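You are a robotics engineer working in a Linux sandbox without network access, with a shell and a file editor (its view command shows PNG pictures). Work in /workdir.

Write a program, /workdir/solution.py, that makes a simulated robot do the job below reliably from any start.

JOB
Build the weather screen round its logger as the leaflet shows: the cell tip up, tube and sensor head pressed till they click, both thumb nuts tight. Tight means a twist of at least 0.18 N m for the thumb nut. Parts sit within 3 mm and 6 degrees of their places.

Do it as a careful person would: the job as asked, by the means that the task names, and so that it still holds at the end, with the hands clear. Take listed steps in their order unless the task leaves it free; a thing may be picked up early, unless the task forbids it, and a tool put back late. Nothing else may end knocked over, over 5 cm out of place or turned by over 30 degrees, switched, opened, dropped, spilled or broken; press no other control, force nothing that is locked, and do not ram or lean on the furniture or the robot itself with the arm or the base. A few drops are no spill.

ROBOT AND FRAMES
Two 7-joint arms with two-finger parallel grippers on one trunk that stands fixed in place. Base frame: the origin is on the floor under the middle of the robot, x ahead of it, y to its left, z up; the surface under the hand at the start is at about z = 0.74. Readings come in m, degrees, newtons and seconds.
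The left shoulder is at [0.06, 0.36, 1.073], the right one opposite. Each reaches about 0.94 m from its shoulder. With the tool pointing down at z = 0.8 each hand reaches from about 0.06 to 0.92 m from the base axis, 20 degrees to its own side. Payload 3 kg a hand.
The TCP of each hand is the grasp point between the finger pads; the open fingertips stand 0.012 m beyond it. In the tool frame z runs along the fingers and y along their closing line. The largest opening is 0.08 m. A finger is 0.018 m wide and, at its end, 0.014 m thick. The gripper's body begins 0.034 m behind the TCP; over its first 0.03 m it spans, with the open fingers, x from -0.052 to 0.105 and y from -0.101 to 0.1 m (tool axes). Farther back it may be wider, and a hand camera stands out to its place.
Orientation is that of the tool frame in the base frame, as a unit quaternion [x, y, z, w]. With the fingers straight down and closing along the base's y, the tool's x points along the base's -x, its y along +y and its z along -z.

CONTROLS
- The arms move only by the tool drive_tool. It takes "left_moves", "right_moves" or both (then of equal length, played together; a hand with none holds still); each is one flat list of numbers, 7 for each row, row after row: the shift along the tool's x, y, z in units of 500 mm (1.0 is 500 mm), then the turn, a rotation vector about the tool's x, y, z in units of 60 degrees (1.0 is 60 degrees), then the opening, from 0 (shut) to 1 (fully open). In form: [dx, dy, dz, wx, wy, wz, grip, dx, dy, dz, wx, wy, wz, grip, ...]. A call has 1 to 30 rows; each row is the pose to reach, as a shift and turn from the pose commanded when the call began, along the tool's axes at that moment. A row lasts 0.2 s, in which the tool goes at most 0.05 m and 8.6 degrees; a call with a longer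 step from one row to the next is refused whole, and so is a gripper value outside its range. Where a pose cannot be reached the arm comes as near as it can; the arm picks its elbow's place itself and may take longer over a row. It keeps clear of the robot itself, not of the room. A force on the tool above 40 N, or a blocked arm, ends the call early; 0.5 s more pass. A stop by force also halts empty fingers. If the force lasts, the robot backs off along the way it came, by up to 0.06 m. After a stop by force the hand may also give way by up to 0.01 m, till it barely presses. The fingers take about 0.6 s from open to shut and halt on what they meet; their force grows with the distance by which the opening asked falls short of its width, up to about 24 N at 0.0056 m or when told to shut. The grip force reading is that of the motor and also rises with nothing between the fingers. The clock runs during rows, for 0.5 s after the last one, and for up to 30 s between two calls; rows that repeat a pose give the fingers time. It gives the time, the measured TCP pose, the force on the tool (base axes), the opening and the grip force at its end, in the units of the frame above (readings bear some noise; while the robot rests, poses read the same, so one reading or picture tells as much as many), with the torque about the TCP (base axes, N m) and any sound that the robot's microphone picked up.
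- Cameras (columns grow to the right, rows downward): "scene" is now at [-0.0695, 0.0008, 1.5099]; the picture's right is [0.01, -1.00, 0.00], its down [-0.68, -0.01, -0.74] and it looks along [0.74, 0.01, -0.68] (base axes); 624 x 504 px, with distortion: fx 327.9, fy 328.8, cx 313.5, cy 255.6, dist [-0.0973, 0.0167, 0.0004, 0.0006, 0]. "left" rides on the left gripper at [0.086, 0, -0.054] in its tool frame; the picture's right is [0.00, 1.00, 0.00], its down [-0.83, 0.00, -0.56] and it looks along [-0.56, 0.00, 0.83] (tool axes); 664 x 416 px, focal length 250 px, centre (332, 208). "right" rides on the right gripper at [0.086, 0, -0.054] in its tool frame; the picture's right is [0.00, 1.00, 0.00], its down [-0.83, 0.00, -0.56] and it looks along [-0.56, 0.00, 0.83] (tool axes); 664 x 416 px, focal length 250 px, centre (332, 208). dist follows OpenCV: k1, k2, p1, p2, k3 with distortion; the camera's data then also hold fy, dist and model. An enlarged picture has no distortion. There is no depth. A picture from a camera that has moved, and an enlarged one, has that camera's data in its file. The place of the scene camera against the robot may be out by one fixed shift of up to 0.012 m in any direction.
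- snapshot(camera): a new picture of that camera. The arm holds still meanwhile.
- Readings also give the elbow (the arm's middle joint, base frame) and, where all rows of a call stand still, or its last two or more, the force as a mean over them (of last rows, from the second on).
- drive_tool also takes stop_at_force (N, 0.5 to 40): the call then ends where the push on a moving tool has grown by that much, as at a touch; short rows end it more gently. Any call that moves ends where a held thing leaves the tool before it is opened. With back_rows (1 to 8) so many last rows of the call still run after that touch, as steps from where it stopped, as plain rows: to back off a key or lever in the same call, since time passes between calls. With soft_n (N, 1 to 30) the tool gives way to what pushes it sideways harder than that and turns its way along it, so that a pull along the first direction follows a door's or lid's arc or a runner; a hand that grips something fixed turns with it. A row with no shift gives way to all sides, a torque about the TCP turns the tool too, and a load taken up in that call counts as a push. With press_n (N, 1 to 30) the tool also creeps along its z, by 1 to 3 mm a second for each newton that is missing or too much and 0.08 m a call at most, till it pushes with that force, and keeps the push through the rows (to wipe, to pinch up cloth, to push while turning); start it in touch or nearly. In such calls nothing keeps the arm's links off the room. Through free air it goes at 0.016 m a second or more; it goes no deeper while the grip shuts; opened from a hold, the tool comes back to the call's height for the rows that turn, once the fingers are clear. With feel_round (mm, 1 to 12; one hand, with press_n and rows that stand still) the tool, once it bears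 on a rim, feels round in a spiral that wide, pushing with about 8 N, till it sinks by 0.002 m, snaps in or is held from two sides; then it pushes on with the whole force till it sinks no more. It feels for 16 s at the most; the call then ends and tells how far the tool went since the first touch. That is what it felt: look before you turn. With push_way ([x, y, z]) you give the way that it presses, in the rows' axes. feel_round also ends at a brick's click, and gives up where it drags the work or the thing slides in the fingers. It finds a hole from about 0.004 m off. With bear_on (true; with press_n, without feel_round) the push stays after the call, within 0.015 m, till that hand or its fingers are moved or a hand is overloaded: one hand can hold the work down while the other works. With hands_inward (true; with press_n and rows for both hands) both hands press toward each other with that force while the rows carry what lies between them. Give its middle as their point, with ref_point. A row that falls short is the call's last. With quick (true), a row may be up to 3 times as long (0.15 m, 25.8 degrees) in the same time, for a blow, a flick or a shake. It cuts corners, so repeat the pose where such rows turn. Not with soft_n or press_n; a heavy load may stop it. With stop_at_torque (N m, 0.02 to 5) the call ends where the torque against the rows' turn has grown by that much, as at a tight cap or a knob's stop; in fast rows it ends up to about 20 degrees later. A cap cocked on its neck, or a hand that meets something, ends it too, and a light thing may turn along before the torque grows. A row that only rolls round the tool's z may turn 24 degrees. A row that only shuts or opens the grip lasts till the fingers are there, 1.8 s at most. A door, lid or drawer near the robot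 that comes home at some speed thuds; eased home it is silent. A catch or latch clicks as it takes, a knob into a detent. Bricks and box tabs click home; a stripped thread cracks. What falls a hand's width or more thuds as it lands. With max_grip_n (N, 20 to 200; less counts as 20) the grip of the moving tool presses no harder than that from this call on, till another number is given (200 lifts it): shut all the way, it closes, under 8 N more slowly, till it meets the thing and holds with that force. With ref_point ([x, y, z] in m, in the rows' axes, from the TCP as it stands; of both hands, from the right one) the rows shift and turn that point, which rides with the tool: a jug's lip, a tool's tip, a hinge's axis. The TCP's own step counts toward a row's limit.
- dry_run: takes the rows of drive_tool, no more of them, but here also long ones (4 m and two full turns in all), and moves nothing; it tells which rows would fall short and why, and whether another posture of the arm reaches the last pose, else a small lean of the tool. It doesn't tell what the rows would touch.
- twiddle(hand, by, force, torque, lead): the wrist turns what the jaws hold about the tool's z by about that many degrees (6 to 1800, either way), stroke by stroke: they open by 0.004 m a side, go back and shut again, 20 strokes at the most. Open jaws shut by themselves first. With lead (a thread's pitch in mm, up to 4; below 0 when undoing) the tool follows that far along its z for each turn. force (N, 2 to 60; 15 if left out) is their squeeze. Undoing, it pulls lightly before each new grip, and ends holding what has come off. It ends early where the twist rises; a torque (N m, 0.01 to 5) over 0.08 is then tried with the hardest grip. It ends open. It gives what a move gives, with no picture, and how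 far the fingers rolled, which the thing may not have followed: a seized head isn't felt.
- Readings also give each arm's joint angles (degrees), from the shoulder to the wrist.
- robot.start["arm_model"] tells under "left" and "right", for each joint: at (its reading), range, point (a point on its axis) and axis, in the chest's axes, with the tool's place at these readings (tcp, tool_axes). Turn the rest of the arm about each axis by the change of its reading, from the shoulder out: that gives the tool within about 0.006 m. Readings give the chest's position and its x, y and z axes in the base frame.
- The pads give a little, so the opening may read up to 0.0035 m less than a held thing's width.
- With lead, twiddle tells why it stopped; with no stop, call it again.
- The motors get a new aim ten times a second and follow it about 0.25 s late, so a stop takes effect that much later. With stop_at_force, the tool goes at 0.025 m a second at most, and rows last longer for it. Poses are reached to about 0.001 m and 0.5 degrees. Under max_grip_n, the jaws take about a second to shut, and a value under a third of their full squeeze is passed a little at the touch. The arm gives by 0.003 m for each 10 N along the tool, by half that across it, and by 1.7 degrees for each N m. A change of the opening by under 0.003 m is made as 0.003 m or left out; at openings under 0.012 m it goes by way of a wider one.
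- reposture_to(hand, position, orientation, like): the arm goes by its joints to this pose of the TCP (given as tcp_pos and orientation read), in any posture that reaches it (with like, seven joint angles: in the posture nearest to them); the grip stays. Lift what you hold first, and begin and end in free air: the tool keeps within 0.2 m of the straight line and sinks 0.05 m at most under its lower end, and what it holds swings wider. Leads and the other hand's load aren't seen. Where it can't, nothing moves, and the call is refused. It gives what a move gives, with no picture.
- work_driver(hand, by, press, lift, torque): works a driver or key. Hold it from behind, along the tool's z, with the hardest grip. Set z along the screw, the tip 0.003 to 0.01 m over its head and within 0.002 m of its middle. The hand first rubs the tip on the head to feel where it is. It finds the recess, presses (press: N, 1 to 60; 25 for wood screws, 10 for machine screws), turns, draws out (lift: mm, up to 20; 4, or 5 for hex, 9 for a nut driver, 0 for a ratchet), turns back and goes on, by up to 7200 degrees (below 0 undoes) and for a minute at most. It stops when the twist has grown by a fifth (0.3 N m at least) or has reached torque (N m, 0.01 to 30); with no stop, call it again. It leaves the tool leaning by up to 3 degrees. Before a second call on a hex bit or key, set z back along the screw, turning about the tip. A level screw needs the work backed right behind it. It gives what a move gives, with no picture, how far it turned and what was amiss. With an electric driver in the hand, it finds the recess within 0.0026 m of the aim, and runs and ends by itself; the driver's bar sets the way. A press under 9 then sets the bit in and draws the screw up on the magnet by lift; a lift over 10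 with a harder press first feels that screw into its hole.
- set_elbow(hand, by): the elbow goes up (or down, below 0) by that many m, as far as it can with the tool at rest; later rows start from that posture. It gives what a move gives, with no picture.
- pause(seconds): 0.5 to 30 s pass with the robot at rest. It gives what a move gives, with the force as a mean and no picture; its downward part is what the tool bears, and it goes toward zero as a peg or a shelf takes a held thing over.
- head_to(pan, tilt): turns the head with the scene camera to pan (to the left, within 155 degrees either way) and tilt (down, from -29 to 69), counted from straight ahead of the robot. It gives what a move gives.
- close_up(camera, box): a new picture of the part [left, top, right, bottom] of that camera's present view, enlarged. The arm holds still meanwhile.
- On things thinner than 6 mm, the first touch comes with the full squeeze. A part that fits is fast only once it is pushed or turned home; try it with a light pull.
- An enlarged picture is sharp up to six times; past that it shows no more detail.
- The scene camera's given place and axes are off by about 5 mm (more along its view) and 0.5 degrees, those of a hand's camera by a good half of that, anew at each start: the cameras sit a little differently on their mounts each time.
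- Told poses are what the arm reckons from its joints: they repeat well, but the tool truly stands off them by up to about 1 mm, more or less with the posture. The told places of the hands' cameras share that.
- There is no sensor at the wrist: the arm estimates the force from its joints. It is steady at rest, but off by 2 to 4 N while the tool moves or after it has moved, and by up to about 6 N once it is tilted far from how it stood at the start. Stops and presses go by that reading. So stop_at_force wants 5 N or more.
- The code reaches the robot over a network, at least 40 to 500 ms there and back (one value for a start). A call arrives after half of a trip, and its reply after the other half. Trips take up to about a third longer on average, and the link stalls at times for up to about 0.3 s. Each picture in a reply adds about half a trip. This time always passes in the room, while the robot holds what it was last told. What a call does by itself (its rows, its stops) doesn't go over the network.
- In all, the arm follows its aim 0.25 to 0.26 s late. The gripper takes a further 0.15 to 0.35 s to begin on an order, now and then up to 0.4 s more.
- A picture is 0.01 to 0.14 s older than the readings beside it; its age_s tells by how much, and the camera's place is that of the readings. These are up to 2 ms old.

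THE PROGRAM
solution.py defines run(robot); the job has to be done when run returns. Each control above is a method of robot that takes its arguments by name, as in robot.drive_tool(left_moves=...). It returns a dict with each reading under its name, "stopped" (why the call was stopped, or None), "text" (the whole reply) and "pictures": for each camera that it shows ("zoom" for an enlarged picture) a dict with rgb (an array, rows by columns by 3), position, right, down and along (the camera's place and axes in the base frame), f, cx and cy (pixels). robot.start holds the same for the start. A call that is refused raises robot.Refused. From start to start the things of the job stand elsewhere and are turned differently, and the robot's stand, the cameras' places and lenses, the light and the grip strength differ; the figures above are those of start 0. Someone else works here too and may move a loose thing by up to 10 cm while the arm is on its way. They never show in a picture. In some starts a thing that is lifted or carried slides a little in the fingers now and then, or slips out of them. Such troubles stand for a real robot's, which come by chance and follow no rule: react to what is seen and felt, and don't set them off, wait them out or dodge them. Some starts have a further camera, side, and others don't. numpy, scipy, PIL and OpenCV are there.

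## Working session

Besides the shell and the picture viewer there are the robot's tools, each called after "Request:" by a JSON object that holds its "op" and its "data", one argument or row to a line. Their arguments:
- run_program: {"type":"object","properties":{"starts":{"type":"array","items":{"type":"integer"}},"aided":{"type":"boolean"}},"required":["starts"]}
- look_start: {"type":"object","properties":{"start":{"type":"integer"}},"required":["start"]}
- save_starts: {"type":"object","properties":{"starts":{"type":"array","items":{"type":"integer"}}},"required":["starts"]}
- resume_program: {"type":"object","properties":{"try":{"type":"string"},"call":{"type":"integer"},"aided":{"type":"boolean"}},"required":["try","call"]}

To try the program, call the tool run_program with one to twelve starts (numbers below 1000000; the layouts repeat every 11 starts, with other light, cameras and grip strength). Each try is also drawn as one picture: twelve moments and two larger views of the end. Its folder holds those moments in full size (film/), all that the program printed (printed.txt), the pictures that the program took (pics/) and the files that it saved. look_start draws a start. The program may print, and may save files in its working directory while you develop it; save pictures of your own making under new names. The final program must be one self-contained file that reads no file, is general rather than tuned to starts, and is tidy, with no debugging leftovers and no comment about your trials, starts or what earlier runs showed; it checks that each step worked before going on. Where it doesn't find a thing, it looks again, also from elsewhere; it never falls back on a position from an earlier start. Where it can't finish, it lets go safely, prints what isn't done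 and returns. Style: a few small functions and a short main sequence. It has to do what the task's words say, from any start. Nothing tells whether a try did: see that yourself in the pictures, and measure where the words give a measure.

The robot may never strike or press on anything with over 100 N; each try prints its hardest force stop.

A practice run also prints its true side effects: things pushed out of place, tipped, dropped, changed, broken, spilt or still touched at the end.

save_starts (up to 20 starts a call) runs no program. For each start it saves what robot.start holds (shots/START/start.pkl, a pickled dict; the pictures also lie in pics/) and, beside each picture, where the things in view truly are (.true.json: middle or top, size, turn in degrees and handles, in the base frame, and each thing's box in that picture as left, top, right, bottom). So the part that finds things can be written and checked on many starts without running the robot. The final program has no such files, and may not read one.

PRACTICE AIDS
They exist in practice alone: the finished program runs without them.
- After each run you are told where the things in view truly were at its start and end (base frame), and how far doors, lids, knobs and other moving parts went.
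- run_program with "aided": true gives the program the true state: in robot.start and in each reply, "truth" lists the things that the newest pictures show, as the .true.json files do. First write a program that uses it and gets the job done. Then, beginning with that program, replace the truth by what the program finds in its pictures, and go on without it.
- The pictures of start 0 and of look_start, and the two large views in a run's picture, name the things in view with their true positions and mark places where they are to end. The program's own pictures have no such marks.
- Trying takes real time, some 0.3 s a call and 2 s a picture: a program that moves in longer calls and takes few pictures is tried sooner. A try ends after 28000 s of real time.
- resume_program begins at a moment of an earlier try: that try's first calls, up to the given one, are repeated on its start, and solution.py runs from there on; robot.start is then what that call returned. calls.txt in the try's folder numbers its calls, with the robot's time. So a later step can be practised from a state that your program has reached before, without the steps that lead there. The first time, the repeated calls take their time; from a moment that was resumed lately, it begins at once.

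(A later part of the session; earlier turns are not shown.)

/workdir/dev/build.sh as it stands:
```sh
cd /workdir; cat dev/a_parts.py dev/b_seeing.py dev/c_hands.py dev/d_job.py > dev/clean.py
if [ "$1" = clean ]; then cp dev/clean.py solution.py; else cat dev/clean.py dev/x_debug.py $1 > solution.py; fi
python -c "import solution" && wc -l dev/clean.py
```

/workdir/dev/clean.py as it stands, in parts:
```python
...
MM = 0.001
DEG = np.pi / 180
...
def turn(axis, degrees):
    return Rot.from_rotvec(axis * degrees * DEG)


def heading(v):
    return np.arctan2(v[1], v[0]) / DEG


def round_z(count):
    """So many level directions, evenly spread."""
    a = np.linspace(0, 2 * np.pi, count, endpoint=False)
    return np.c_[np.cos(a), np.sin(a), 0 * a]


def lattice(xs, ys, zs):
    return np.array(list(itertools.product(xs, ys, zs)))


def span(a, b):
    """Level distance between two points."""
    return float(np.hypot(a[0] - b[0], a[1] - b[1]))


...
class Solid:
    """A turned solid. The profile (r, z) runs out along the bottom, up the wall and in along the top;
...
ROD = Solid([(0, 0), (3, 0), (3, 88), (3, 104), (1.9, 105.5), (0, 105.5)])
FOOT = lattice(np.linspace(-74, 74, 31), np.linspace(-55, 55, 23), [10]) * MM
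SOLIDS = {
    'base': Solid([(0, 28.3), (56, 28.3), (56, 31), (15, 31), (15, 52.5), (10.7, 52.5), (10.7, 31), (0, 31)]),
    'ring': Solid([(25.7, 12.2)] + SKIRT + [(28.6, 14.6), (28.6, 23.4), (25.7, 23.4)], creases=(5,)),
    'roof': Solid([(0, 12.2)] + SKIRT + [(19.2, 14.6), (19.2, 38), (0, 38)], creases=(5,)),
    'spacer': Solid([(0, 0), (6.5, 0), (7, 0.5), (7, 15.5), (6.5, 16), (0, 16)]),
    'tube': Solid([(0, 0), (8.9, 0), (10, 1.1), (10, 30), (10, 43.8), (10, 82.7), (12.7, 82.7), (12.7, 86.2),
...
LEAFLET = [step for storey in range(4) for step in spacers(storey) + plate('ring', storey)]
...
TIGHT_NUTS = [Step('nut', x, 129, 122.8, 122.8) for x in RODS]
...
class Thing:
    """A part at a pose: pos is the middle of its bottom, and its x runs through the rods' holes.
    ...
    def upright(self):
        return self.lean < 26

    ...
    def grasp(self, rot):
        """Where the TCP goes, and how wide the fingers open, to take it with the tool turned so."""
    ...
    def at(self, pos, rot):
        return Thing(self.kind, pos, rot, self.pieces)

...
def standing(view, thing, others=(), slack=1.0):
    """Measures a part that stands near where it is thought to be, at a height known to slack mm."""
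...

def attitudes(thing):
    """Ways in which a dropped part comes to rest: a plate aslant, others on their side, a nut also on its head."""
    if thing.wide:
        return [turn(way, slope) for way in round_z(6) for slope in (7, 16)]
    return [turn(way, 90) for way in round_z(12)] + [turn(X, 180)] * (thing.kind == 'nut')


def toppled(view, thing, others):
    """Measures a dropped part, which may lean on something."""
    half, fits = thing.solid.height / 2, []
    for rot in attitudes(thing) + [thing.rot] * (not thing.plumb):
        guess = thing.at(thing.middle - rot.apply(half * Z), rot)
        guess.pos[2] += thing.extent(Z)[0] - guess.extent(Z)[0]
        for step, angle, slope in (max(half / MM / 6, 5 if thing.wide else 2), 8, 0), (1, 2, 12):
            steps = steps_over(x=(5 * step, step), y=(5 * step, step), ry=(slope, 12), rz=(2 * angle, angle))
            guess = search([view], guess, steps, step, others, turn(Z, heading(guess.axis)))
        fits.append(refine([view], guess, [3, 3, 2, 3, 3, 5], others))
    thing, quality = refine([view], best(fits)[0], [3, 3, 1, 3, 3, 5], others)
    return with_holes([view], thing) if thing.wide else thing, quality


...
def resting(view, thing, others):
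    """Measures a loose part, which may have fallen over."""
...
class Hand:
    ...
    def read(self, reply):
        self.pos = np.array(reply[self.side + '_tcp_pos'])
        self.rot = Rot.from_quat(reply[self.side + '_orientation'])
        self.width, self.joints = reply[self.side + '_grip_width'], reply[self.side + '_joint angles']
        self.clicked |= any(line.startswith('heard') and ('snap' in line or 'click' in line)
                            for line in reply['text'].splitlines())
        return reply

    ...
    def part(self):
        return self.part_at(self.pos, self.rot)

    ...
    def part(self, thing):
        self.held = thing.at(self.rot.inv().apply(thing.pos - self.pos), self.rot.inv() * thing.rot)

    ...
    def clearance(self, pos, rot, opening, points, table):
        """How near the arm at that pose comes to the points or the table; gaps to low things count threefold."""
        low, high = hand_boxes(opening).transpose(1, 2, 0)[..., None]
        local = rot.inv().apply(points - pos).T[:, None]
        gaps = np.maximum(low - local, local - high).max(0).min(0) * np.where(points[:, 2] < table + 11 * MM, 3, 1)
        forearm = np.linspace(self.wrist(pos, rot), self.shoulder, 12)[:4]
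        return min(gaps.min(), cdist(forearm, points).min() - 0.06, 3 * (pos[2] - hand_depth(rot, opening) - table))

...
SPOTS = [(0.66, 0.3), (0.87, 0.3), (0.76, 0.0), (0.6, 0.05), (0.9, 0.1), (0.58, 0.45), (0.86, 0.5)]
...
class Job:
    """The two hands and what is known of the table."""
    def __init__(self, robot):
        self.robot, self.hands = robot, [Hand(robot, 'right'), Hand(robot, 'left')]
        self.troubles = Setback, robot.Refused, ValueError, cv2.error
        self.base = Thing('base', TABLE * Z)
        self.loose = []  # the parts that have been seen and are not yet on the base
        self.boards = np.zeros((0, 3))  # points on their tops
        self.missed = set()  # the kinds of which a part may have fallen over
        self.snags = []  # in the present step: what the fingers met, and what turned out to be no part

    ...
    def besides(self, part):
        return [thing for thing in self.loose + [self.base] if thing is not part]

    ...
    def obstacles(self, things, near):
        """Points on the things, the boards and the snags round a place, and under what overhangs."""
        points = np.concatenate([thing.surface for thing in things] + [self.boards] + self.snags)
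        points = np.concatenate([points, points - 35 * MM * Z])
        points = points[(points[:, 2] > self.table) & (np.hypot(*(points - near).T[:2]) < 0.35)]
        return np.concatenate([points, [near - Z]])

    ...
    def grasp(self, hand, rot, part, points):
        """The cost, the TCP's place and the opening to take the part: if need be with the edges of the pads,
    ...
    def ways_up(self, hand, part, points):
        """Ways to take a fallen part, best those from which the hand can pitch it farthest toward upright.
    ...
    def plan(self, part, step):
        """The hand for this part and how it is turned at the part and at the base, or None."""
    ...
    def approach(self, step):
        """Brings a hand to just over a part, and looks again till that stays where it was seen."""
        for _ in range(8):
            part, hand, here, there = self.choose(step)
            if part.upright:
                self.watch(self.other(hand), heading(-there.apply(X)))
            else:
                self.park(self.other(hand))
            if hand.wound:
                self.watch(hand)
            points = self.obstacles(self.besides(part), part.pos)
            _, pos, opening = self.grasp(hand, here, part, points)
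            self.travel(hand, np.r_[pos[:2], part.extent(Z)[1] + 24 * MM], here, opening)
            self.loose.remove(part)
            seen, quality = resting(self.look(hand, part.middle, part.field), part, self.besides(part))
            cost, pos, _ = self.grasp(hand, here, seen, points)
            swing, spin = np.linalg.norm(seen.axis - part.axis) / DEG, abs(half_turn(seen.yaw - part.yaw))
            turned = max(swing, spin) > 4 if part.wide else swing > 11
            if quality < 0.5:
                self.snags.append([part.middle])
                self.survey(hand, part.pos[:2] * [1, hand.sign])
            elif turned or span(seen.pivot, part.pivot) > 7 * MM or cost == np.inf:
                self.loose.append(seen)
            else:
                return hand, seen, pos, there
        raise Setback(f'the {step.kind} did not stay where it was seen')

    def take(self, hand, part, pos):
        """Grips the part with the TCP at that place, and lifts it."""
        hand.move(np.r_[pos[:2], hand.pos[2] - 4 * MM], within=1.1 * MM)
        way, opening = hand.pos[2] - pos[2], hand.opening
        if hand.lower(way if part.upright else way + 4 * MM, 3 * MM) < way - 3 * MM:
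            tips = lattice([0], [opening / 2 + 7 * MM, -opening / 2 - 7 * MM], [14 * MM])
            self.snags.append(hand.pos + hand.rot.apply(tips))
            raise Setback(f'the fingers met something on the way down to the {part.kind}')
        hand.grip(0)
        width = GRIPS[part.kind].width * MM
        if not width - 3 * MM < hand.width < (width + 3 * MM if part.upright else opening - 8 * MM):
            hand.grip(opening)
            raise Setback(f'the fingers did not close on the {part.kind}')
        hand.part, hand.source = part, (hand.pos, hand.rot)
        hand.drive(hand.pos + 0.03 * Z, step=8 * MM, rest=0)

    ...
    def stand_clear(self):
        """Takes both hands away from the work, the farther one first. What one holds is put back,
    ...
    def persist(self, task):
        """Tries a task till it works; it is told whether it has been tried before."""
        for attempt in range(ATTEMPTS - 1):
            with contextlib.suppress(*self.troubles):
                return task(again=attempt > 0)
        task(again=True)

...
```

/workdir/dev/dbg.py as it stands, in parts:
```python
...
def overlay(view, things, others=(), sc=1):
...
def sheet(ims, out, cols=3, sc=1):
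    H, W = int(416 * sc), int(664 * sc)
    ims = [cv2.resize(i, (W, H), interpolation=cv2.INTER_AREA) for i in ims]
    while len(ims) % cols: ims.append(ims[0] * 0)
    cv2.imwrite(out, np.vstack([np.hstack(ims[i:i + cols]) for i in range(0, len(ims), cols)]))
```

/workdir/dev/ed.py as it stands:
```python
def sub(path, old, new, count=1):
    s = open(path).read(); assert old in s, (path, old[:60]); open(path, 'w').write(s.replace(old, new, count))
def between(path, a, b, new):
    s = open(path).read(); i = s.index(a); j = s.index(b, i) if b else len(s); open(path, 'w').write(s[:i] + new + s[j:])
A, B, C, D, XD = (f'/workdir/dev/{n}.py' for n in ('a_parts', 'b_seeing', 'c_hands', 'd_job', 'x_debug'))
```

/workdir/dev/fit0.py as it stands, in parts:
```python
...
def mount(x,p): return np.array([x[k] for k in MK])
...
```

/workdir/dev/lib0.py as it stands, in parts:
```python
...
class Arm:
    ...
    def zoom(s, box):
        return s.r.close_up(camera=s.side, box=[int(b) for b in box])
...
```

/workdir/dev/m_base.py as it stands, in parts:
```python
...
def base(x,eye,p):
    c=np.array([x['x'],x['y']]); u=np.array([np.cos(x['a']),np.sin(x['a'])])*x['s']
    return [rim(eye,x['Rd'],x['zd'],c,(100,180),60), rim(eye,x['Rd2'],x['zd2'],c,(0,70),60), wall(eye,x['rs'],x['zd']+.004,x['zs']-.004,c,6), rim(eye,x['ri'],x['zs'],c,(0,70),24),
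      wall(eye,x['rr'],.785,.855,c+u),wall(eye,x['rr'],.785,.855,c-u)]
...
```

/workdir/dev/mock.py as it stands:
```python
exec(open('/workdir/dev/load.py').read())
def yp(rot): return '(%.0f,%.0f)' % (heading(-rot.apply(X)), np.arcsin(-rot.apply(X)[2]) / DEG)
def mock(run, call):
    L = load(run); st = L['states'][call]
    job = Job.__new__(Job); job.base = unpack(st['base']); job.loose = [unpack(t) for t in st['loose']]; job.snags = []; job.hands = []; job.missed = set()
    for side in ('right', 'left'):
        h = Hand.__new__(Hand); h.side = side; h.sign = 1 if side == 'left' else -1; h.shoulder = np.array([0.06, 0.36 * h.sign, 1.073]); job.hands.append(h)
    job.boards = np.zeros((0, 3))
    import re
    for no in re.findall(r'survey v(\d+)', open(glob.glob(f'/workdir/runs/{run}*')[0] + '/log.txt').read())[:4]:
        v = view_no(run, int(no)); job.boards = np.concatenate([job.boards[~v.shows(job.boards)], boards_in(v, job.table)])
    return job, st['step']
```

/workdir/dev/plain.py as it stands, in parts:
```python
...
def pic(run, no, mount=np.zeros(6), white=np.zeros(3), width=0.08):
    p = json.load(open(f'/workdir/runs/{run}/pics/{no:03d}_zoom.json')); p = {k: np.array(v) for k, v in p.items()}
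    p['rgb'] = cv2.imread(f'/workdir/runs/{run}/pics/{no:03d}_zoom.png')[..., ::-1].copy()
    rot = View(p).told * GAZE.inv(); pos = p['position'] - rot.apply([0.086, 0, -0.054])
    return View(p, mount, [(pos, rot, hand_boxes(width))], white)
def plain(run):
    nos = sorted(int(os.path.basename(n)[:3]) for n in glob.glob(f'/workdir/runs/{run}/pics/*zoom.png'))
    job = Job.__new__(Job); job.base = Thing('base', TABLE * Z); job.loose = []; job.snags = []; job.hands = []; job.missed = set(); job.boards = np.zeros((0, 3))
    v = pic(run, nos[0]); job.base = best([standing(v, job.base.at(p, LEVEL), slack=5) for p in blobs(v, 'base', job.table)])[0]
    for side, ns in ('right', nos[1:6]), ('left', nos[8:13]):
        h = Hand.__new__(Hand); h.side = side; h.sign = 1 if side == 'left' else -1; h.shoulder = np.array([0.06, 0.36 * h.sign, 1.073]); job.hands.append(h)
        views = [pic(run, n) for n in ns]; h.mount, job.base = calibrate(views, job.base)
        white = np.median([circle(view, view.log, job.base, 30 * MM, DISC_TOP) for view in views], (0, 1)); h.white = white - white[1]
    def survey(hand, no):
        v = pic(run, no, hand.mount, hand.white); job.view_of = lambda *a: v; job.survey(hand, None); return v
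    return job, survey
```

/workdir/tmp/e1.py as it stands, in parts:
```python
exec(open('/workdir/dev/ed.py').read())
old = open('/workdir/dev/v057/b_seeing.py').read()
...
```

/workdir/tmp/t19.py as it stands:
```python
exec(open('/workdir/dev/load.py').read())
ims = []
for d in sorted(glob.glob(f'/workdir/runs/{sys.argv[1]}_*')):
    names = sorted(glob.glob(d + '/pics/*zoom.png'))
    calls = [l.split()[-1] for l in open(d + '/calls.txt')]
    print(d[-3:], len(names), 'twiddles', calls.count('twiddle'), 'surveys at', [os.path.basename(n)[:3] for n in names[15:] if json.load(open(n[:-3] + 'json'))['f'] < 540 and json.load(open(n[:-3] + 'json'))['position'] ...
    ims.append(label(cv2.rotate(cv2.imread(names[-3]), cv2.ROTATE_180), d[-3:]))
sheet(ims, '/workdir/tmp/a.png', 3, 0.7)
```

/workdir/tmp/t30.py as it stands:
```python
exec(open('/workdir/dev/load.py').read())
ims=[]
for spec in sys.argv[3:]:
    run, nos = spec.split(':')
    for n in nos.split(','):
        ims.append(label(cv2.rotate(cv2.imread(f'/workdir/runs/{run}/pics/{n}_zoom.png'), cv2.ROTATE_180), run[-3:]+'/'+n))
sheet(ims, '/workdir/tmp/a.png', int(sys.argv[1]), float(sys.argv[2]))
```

View /workdir/runs/062_start195/film.png

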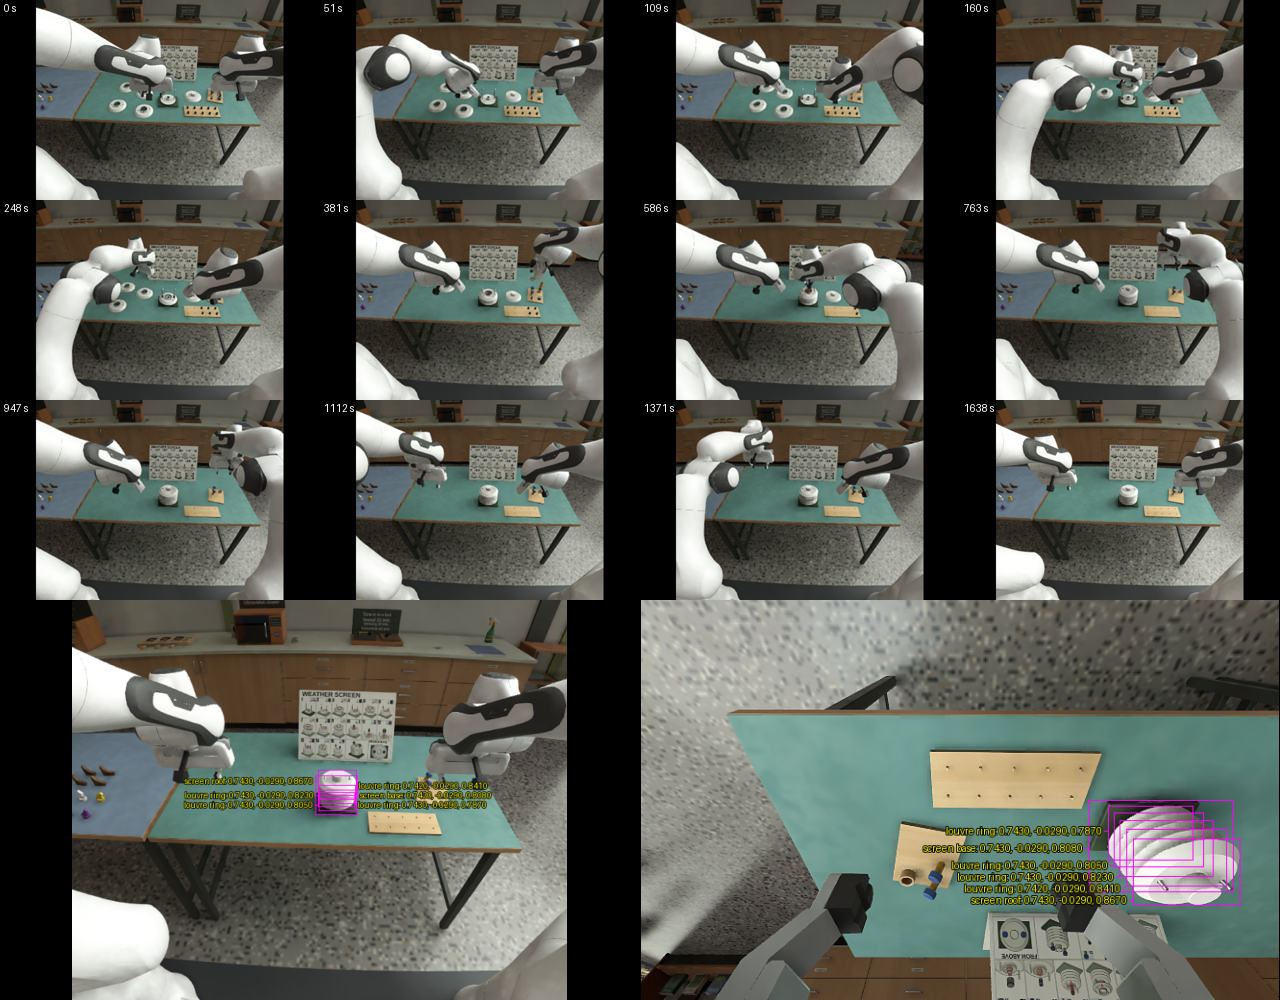

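```bash
cd /workdir; python tmp/t19.py 062; cp tmp/a.png tmp/final062.png; ls runs/062_start195/pics | grep zoom.png | cut -c1-3 | tr '\n' ' '
```

```text
188 119 twiddles 10 surveys at []
189 115 twiddles 10 surveys at []
190 136 twiddles 10 surveys at ['268', '271', '274', '277']
191 123 twiddles 10 surveys at []
192 115 twiddles 10 surveys at []
193 115 twiddles 10 surveys at []
194 113 twiddles 10 surveys at []
195 240 twiddles 0 surveys at ['394', '484', '487', '490', '494', '501', '504', '507', '511', '518', '521', '524', '528', '531', '534', '537', '540', '543', '546', '550', '553', '557', '560', '564', '574', '576', '579', '581', '591', '595', '598', '601', '608', '611', '614', '618', '621', '625', '628', '631', '634', '637', '640', '644', '647', '650', '653', '661', '663', '667', '669', '679', '685', '688', '691', '695', '698', '701', '704', '707', '710', '713', '716', '719', '722', '726', '729', '738', '740', '743', '745', '756', '759', '762', '765', '772', '775', '778', '781', '785', '788', '791', '794', '797', '800', '803', '806', '809', '812', '815', '824', '826', '829', '831', '841', '844', '847', '850', '858', '861', '864', '867', '870', '873', '876', '879', '882', '885', '888', '892', '895', '898', '901']
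196 139 twiddles 10 surveys at ['320', '322', '326', '328', '477', '480', '483', '485']
197 115 twiddles 10 surveys at []
198 117 twiddles 10 surveys at []
199 113 twiddles 10 surveys at []
004 007 010 013 018 022 025 027 033 035 039 044 047 050 052 059 069 070 077 082 092 093 100 106 115 116 119 120 127 128 135 141 150 151 158 162 171 172 179 185 194 195 197 198 205 210 219 220 227 231 240 241 243 244 250 256 265 266 272 278 286 287 295 299 308 309 316 322 330 331 338 343 352 353 361 364 373 374 380 381 387 391 394 397 406 407 409 410 419 422 431 432 438 441 450 451 457 461 469 470 477 481 484 487 490 494 498 501 504 507 511 515 518 521 524 528 531 534 537 540 543 546 550 553 557 560 564 571 572 574 576 579 581 583 584 588 591 595 598 601 605 608 611 614 618 621 625 628 631 634 637 640 644 647 650 653 658 659 661 663 667 669 671 672 676 679 682 685 688 691 695 698 701 704 707 710 713 716 719 722 726 729 735 736 738 740 743 745 747 748 752 756 759 762 765 769 772 775 778 781 785 788 791 794 797 800 803 806 809 812 815 821 822 824 826 829 831 833 834 838 841 844 847 850 855 858 861 864 867 870 873 876 879 882 885 888 892 895 898 901 
```

```bash
cd /workdir && python tmp/t30.py 4 0.62 062_start195:025,027,391,394,481,484,487,498,501,515,576,588
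```

```text
(no output)
```

View /workdir/tmp/a.png

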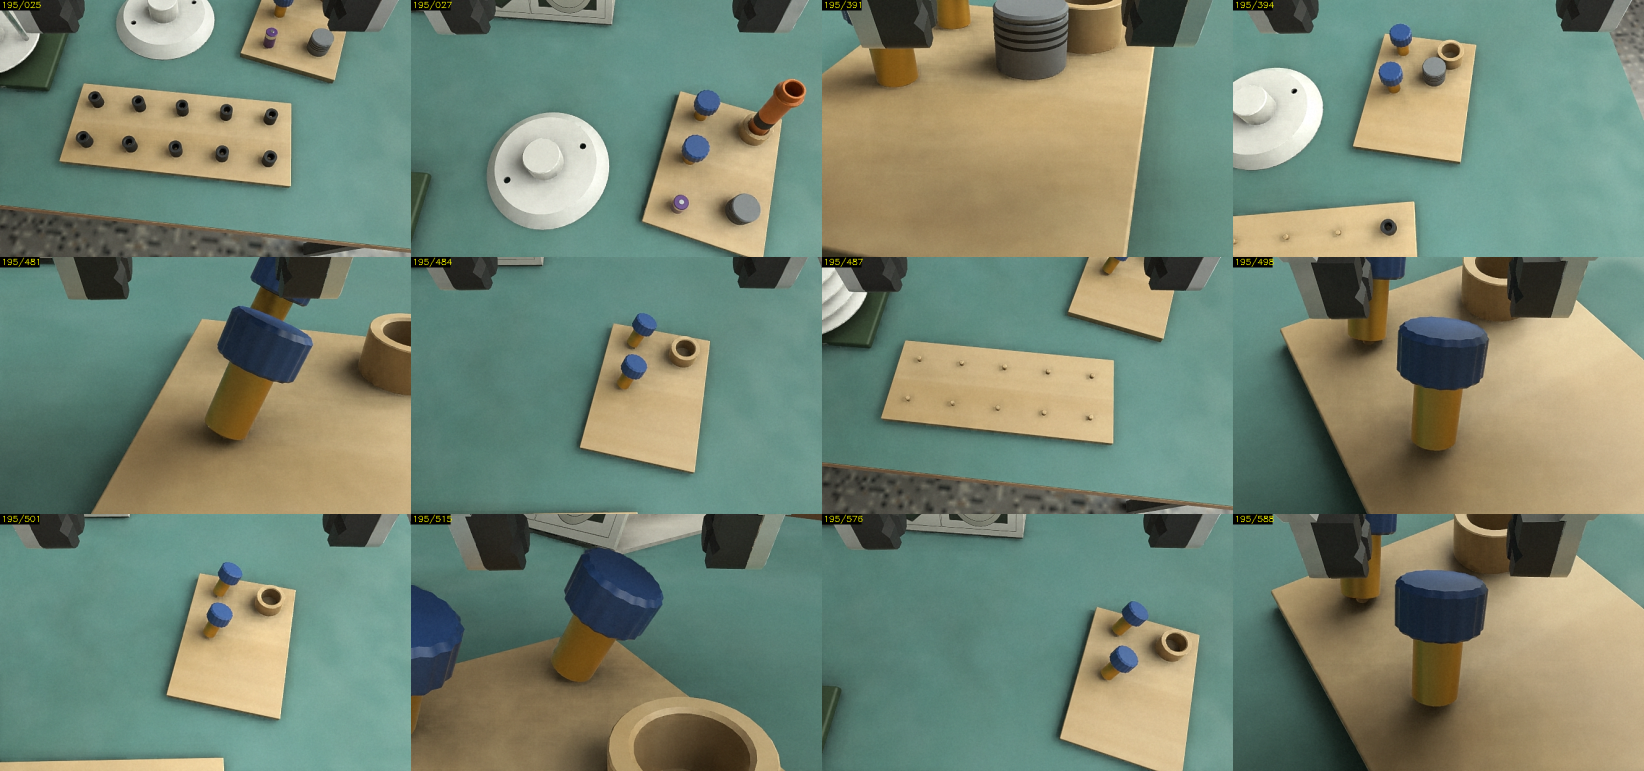

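```bash
cd /workdir && ls runs/062_start195/pics | awk '$0>="394" && $0<"484"' | grep png | tr '\n' ' '; ls runs/062_start195/film; python tmp/t30.py 4 0.62 062_start195:397,406,407,410,419,422,432,438,451,457,461,470; sed -n 360,445p runs/062_start195/calls.txt | tr '\n' ';'
```

```text
394_zoom.png 397_zoom.png 406_zoom.png 407_zoom.png 409_zoom.png 410_zoom.png 419_zoom.png 422_zoom.png 431_zoom.png 432_zoom.png 438_zoom.png 441_zoom.png 450_zoom.png 451_zoom.png 457_zoom.png 461_zoom.png 469_zoom.png 470_zoom.png 477_zoom.png 481_zoom.png 00_0s.png
01_51s.png
02_109s.png
03_160s.png
04_248s.png
05_381s.png
06_586s.png
07_763s.png
08_947s.png
09_1112s.png
10_1371s.png
11_1638s.png
360 586.5 s close_up;361 586.8 s close_up;362 588.9 s drive_tool;363 589.1 s close_up;364 589.4 s close_up;365 591.5 s drive_tool;366 592.8 s drive_tool;367 594.9 s drive_tool;368 596.8 s drive_tool;369 600.0 s drive_tool;370 602.0 s drive_tool;371 603.4 s drive_tool;372 604.7 s drive_tool;373 604.8 s close_up;374 608.3 s drive_tool;375 611.8 s drive_tool;376 612.0 s close_up;377 613.4 s drive_tool;378 615.5 s drive_tool;379 616.8 s drive_tool;380 618.2 s drive_tool;381 619.9 s drive_tool;382 622.7 s drive_tool;383 624.2 s drive_tool;384 624.4 s close_up;385 624.6 s close_up;386 626.6 s drive_tool;387 628.7 s drive_tool;388 630.5 s drive_tool;389 631.8 s drive_tool;390 633.1 s drive_tool;391 633.2 s close_up;392 636.8 s drive_tool;393 640.3 s drive_tool;394 640.5 s close_up;395 641.9 s drive_tool;396 644.0 s drive_tool;397 645.2 s drive_tool;398 646.7 s drive_tool;399 648.4 s drive_tool;400 651.0 s drive_tool;401 652.5 s drive_tool;402 652.7 s close_up;403 653.0 s close_up;404 654.8 s drive_tool;405 656.9 s drive_tool;406 658.8 s drive_tool;407 660.1 s drive_tool;408 661.3 s drive_tool;409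 661.5 s close_up;410 664.3 s drive_tool;411 666.2 s drive_tool;412 669.5 s drive_tool;413 669.6 s close_up;414 671.1 s drive_tool;415 673.2 s drive_tool;416 675.0 s drive_tool;417 676.4 s drive_tool;418 678.1 s drive_tool;419 680.3 s drive_tool;420 681.8 s drive_tool;421 682.0 s close_up;422 682.2 s close_up;423 685.1 s drive_tool;424 687.4 s drive_tool;425 689.1 s drive_tool;426 690.4 s drive_tool;427 691.7 s drive_tool;428 691.9 s close_up;429 694.4 s drive_tool;430 697.2 s drive_tool;431 700.5 s drive_tool;432 700.7 s close_up;433 703.5 s drive_tool;434 705.4 s drive_tool;435 705.5 s close_up;436 708.4 s drive_tool;437 710.5 s drive_tool;438 710.8 s close_up;439 714.9 s drive_tool;440 717.4 s drive_tool;441 717.6 s close_up;442 721.6 s drive_tool;443 724.1 s drive_tool;444 724.3 s close_up;445 730.3 s drive_tool;
```

View /workdir/tmp/a.png

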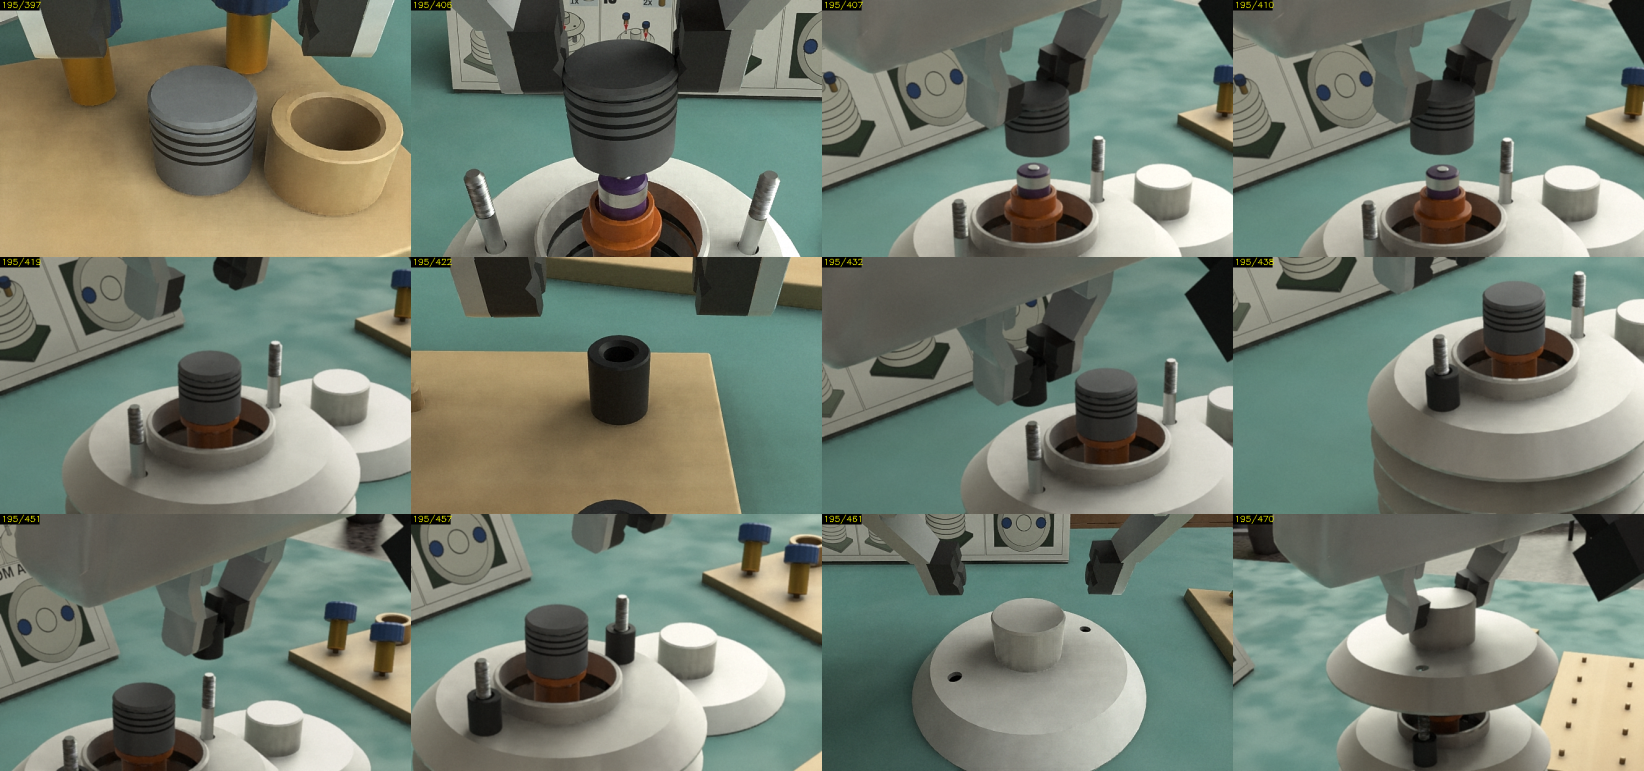

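```bash
cd /workdir && cat > tmp/t38.py <<'E'
exec(open('/workdir/dev/plain.py').read())
run='062_start195'
job, survey = plain(run)
R, L = job.hands
survey(R, 25); survey(R, 27)
for t in job.loose:
    if t.kind != 'spacer': print(t.kind, t.pos*1000)
tube = [t for t in job.loose if t.kind == 'tube'][0]
nuts = [t for t in job.loose if t.kind == 'nut']
survey(R, 394)
for t in job.loose:
    if t.kind != 'spacer': print('394', t.kind, t.pos*1000)
ims = []
for no in 397, 498, 515:
    v = pic(run, no, R.mount, R.white, 0.042); res = []
    print('hand', v.hands[0][0]*1000, heading(-v.hands[0][1].apply(X)), np.arcsin(-v.hands[0][1].apply(X)[2])/DEG)
    for r in 15, 15.5, 16, 16.5, 17:
        for h in 14, 16, 18, 20, 22:
            SOLIDS['socket'] = Solid([(10.8, 0), (r, 0), (r, h), (10.8, h)], creases=(2,))
            s, q = standing(v, Thing('socket', tube.pos), [], 0.5); res.append((round(q,2), r, h, s))
    res.sort(key=lambda r: -r[0]); print(no, [r[:3] for r in res[:4]], res[0][3].pos*1000); ims.append(overlay(v, [res[0][3]]))
_att = attitudes
attitudes = lambda t: _att(t) + [turn(w, 24) for w in round_z(8)]
for no, n in (481, 0), (498, 0), (515, 1):
    v = pic(run, no, R.mount, R.white, 0.04)
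    t = sorted(nuts, key=lambda t: t.pos[0])[n]
    s, q = resting(v, t, [job.base]); print(no, s.pos*1000, s.lean, heading(s.axis), q); ims.append(overlay(v, [s]))
sheet(ims, '/workdir/tmp/a.png', 3, 0.8)
E
python tmp/t38.py
```

```text
head [ 782.9 -429.9  749.7]
nut [ 837.4 -381.7  747.7]
nut [ 891.4 -395.4  747.8]
cell [ 783.4 -368.2  747.9]
roof [ 818.8 -227.   739.7]
tube [ 873.  -453.   748.6]
394 roof [ 818.8 -227.   739.7]
394 nut [ 837.5 -380.3  747.5]
394 head [ 847.7 -429.6  749.3]
394 nut [ 891.8 -393.8  747.4]
hand [ 848.3 -429.2  796.2] 55.922144552501166 9.581253919699257
397 [(np.float64(0.72), 17, 18), (np.float64(0.65), 16.5, 18), (np.float64(0.63), 16, 18), (np.float64(0.61), 15.5, 20)] [ 875.1 -449.   746.5]
hand [ 845.5 -401.4  804.3] -43.14329005346567 -2.094511611891819
498 [(np.float64(0.58), 16, 18), (np.float64(0.55), 15.5, 18), (np.float64(0.54), 16.5, 18), (np.float64(0.49), 15.5, 20)] [ 870.9 -459.1  749.7]
hand [ 895.6 -411.5  799. ] 44.95208218239206 22.074029860259394
515 [(np.float64(0.92), 15, 22), (np.float64(0.9), 17, 18), (np.float64(0.89), 15.5, 20), (np.float64(0.89), 15.5, 22)] [ 866.4 -460.2  748.3]
481 [ 832.4 -386.5  753.3] 26.584730894623892 -57.01666044855576 0.9305555555555556
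498 [ 833.3 -386.3  753.5] 26.71386187325011 -55.037941865126506 0.8623188405797102
515 [ 886.  -399.7  753.4] 29.608511721721825 -60.01993523744472 0.7391304347826086
```

View /workdir/tmp/a.png

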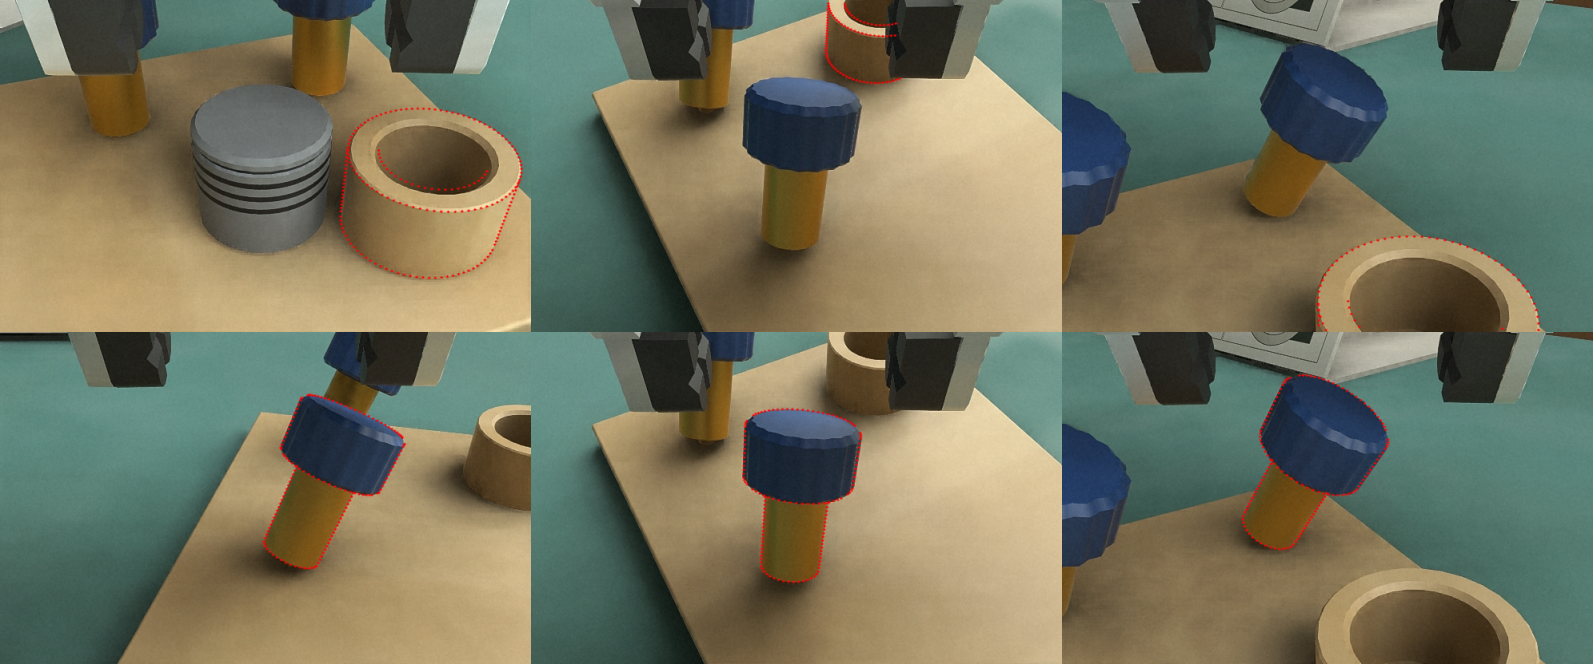

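```bash
cd /workdir && grep -n "upright" dev/[abcd]_*.py | grep -v '"""' ; python - <<'E'
exec(open('/workdir/dev/ed.py').read())
sub(A, "FOOT = lattice(", "SOCKET = Solid([(0, 0), (16.5, 0), (16.5, 19), (0, 19)])  # the tube waits in it, on its board\nFOOT = lattice(")
sub(A, "return self.lean < 26", "return self.lean < 34")
between(B, "def attitudes(thing):", "def toppled(", '''def attitudes(thing):
    """Ways in which an upset part comes to rest: a plate aslant, others on their side,
    a nut also on its head or leaning on its peg."""
    if thing.wide:
        return [turn(way, slope) for way in round_z(6) for slope in (7, 16)]
    perched = [turn(X, 180)] + [turn(way, 27) for way in round_z(8)]
    return [turn(way, 90) for way in round_z(12)] + perched * (thing.kind == 'nut')


''')
sub(D, "        self.missed = set()", "        self.sockets = []  # points on the one that the tube has left\n        self.missed = set()")
sub(D, "+ [self.boards] + self.snags)", "+ [self.boards] + self.sockets + self.snags)")
sub(D, "turned = max(swing, spin) > 4 if part.wide else swing > 11", "turned = seen.upright != part.upright or (max(swing, spin) > 4 if part.wide else swing > 11)")
sub(D, "        hand.part, hand.source = part, (hand.pos, hand.rot)\n", "        if part.kind == 'tube' and not self.sockets:\n            self.sockets.append(part.pos + SOCKET.surface)\n        hand.part, hand.source = part, (hand.pos, hand.rot)\n")
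sub('/workdir/dev/plain.py', "job.snags = [];", "job.snags = []; job.sockets = [];")
E
grep -n "snags = \[\]" dev/mock.py dev/r*.py dev/mkresume.py
cat > tmp/t39.py <<'E'
exec(open('/workdir/dev/plain.py').read())
def yp(rot): return '(%.0f,%.0f)' % (heading(-rot.apply(X)), np.arcsin(-rot.apply(X)[2]) / DEG)
run='062_start195'
job, survey = plain(run)
R, L = job.hands
survey(R, 25); survey(R, 27)
tube = [t for t in job.loose if t.kind == 'tube'][0]
survey(R, 394)
head = [t for t in job.loose if t.kind == 'head'][0]
for s in [], [tube.pos + SOCKET.surface]:
    job.sockets = s
    p = job.plan(head, LEAFLET[14]); print(p and (yp(p[1]), yp(p[2])))
    pts = job.obstacles(job.besides(head), head.pos)
    if p: c = job.grasp(R, p[1], head, pts); print(c, R.clearance(c[1], p[1], c[2], pts, job.table)*1000)
job.missed.add('nut')
for no in 484, 501, 576:
    t0 = time.time(); survey(R, no)
    for t in job.loose:
        if t.kind == 'nut':
            p = job.plan(t, LEAFLET[-2]); print(no, t.kind, t.pos*1000, round(t.lean), round(heading(t.axis)), p and (yp(p[1]), p[2] is not None and yp(p[2])), round(time.time()-t0))
E
python tmp/t39.py
```

```text
dev/a_parts.py:200:    def upright(self):
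dev/a_parts.py:236:        if self.upright:
dev/b_seeing.py:244:        return thing.kind == 'spacer' and not thing.upright and thing.axis[0] > 0
dev/d_job.py:120:        for shift in shifts + [-mm * part.axis for mm in (25, 50) if part.kind == 'tube' and not part.upright]:
dev/d_job.py:158:            ways = self.ways_on(hand, part, step, points) if part.upright else self.ways_up(hand, part, points)
dev/d_job.py:181:            if part.upright:
dev/d_job.py:208:        if hand.lower(way if part.upright else way + 4 * MM, 3 * MM) < way - 3 * MM:
dev/d_job.py:214:        if not width - 3 * MM < hand.width < (width + 3 * MM if part.upright else opening - 8 * MM):
dev/d_job.py:260:            if part.upright:
dev/mock.py:5:    job = Job.__new__(Job); job.base = unpack(st['base']); job.loose = [unpack(t) for t in st['loose']]; job.snags = []; job.hands = []; job.missed = set()
('(56,10)', '(1,10)')
(np.float64(1.36599657610968), array([ 0.8, -0.4,  0.8]), 0.044) 11.908448952690984
('(-32,15)', '(1,15)')
(np.float64(2.668509505445703), array([ 0.8, -0.4,  0.8]), 0.044) 4.589938756125359
484 nut [ 834.8 -387.3  749.9] 27 -55 ('(-19,-1)', '(1,20)') 4
484 nut [ 888.9 -400.5  750.7] 30 -59 ('(-2,28)', '(1,40)') 4
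501 nut [ 835.2 -386.8  750. ] 27 -55 ('(-19,-1)', '(1,20)') 3
501 nut [ 889.1 -399.9  750.8] 30 -59 ('(-2,28)', '(1,40)') 4
576 nut [ 834.4 -388.1  749.7] 27 -55 ('(-19,-1)', '(1,20)') 4
576 nut [ 888.2 -401.   751.3] 29 -59 ('(-2,28)', '(1,40)') 4
```

```bash
cd /workdir && sed -i 's/job.snags = \[\];/job.snags = []; job.sockets = [];/' dev/mock.py && cat dev/r8.py dev/build.sh; cat dev/r7.py; sed -n 70,110p dev/x_debug.py; cat > tmp/t40.py <<'E'
exec(open('/workdir/dev/plain.py').read())
from multiprocessing import Pool
cv2.setNumThreads(0)
def yp(rot): return '(%.0f,%.0f)' % (heading(-rot.apply(X)), np.arcsin(-rot.apply(X)[2]) / DEG)
def one(s):
    run=f'062_start{s}'
    nos = sorted(int(os.path.basename(n)[:3]) for n in glob.glob(f'/workdir/runs/{run}/pics/*zoom.png'))
    job, survey = plain(run)
    R, L = job.hands
    survey(R, nos[6]); survey(R, nos[7])
    tube = [t for t in job.loose if t.kind == 'tube'][0]; job.loose.remove(tube); out = [s]
    for st in LEAFLET[:13]: job.base.pieces.append((SOLIDS[st.kind], np.array([st.x,0,st.home])*MM))
    job.loose = [t for t in job.loose if t.kind == 'nut']
    for st in LEAFLET[13:-2]: job.base.pieces.append((SOLIDS[st.kind], np.array([st.x,0,st.home])*MM))
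    nuts = sorted(job.loose, key=lambda t: span(t.pos, job.base.pos))
    for k in 0, 1:
        job.loose = nuts[k:]
        for job.sockets in [], [tube.pos + SOCKET.surface]:
            p = job.plan(nuts[k], LEAFLET[k-2]); out.append(p and yp(p[1]))
        ok = ''
        for w in round_z(8):
            job.loose = [n.at(n.pos + 4*MM*Z, turn(w, 27)) for n in nuts[k:]]
            p = job.plan(job.loose[0], LEAFLET[k-2])
            ok += 'y' if p else 'u' if min(w[0] for w in job.ways_up(R, job.loose[0], job.obstacles(job.besides(job.loose[0]), nuts[k].pos))) < np.inf else '.'
        out.append(ok)
    return out
with Pool(2) as p:
    for o in p.map(one, range(188, 199)): print(*o)
E
OMP_NUM_THREADS=1 OPENBLAS_NUM_THREADS=1 python tmp/t40.py
```

```text
def _run(robot):
    robot.start['pictures'] = {s: robot.snapshot(camera=s)['pictures'][s] for s in ('left', 'right')}
    job = Job(robot); job.base = Thing('base', [0.7698384895342296, -0.01835108344253771, 0.7410650788446214], Rot.from_quat([0.0, 0.0, -0.7464872331900849, 0.6653997375143845]))
    for step in LEAFLET[:2]: job.base.pieces.append((SOLIDS[step.kind], np.array([step.x, 0, step.home]) * MM))
    for h, (m, w) in zip(job.hands, [([-0.0011570918307821439, -0.0010596726929940716, -0.0009840575042418616, -0.0022259545926300167, -0.0001467978548341604, 0.0034382634198400434], [-0.07741260528564453, 0.0, 0.0325932502746582]), ([0.0012074401601845405, -0.0023388152769962416, -0.001484485736654427, 0.002176518043073897, -0.003938453440401748, -0.0011673985190079356], [-0.05050468444824219, 0.0, 0.022480010986328125])]):
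        h.mount, h.white = np.array(m), np.array(w)
    print('home', job.is_home(LEAFLET[2]))
    job.do(job.fit, LEAFLET[2], True)
    print('done')
    job.stand_clear()
cd /workdir; cat dev/a_parts.py dev/b_seeing.py dev/c_hands.py dev/d_job.py > dev/clean.py
if [ "$1" = clean ]; then cp dev/clean.py solution.py; else cat dev/clean.py dev/x_debug.py $1 > solution.py; fi
python -c "import solution" && wc -l dev/clean.py
def _run(robot):
    job = Job(robot); job.get_ready(False)
    rng = np.random.default_rng(int(abs(job.base.pos[0]) * 1e7))
    fetch = job.fetch; first = [False]
    def dropping(step):
        hand, rot = fetch(step)
        if not first[0]: return hand, rot
        first[0] = False; mode = rng.choice(3, p=[0.5, 0.35, 0.15]); goal = job.base.seat(step, 156 + GRIPS[step.kind].height).pos
        if mode: hand.move(hand.pos + (goal - hand.pos) * Z)
        if mode == 2: hand.move(hand.pos + (goal - hand.pos) * rng.uniform(0.1, 0.5))
        hand.grip(hand.width + 0.01); robot.pause(seconds=2)
        raise Setback(f'DROP {step.kind} {mode}')
    job.fetch = dropping
    global ATTEMPTS; ATTEMPTS = 3
    for k in 12, 13, 14, 18:
        first[0] = k != 12 or rng.uniform() < 0.5
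        try: job.persist(partial(job.do, job.fit, LEAFLET[k])); print('ok', LEAFLET[k].kind, end='; ')
        except Setback as e:
            print('FAILED', LEAFLET[k].kind, end='; '); job.stand_clear(); job.missed.clear()
            if k == 12: break
    job.stand_clear()
Setback.__init__ = lambda self, *a: _say('SETBACK', *a, 'call', _N[0])
class _Counting:
    def __init__(self, robot): self._r = robot
    def __getattr__(self, name):
        f = getattr(self._r, name)
        if name in ('start', 'Refused'): return f
        def g(**k):
            _N[0] += 1
            return f(**k)
        return g
_run = run
def run(robot):
    t0 = _tm.process_time()
    try:
        _run(_Counting(robot))
    except Exception:
        _say(_tb.format_exc()); print(_tb.format_exc()[-500:])
    finally:
        open('log.txt', 'w').write('\n'.join(_LOG))
        _pk.dump(dict(views=_VIEWS, fits=_FITS, states=_STATES), open('log.pkl', 'wb'))
        print('cpu %.0f' % (_tm.process_time() - t0), [l[7:] for l in _LOG if 'SETBACK' in l][:12])
188 (-0,15) (-0,15) yyyyyyyy (-0,20) (8,20) yyuyyyyy
189 (-0,15) (-0,15) yyyyyyyy (-0,15) (-32,20) yyyyyyyy
190 (-0,15) (-0,15) yyyyyyyy (-0,25) (-0,25) yu.yyyyy
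191 (-0,15) (-0,15) yyyyyyyy (-0,20) (-24,20) yyuyyyyy
192 (-0,15) (-0,15) yyyyyyyy (-0,15) (32,20) yyyyyyyy
193 (-16,30) (-16,30) y...yyyy (-0,15) (-0,15) yyyyyyyy
194 (-0,15) (-0,15) yyyyyyyy (-0,25) (16,25) yyuyyyyy
195 (-0,15) (-0,15) yyyyyyyy (-0,20) (16,20) yyuyyyyy
196 (-0,15) (-0,15) yyyyyyyy (-0,15) (-32,20) yyyyyyyy
197 (-0,15) (-0,15) yyyyyyyy (-0,20) (32,25) yyuyyyyy
198 (-0,15) (-0,15) yyyyyyyy (-0,15) (32,15) yyyyyyyy
```

```bash
cd /workdir && cat > dev/mk9.py <<'E'
exec(open('/workdir/dev/plain.py').read())
run, k = sys.argv[1], int(sys.argv[2])
nos = sorted(int(os.path.basename(n)[:3]) for n in glob.glob(f'/workdir/runs/{run}/pics/*zoom.png'))
job, survey = plain(run)
survey(job.hands[0], nos[6]); survey(job.hands[0], nos[7])
tube = [t for t in job.loose if t.kind == 'tube'][0]
open('/workdir/dev/r9.py', 'w').write(f'''
def _run(robot):
    robot.start['pictures'] = {{s: robot.snapshot(camera=s)['pictures'][s] for s in ('left', 'right')}}
    job = Job(robot); job.base = Thing('base', {job.base.pos.tolist()}, Rot.from_quat({job.base.rot.as_quat().tolist()}))
    for step in LEAFLET[:{k}]: job.base.pieces.append((SOLIDS[step.kind], np.array([step.x, 0, step.home]) * MM))
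    for h, (m, w) in zip(job.hands, {[(h.mount.tolist(), h.white.tolist()) for h in job.hands]}):
        h.mount, h.white = np.array(m), np.array(w)
    job.sockets = [np.array({tube.pos.tolist()}) + SOCKET.surface] * {int(k > 12)}
    for spot in SPOTS[:2]: job.survey(job.hands[0], spot)
    for action, step in [(job.fit, step) for step in LEAFLET[{k}:]] + [(job.tighten, step) for step in TIGHT_NUTS]:
        job.persist(partial(job.do, action, step))
    print('done')
    job.stand_clear()
''')
E
python dev/mk9.py 062_start195 18 && sh dev/build.sh dev/r9.py
```

```text
1336 dev/clean.py
```

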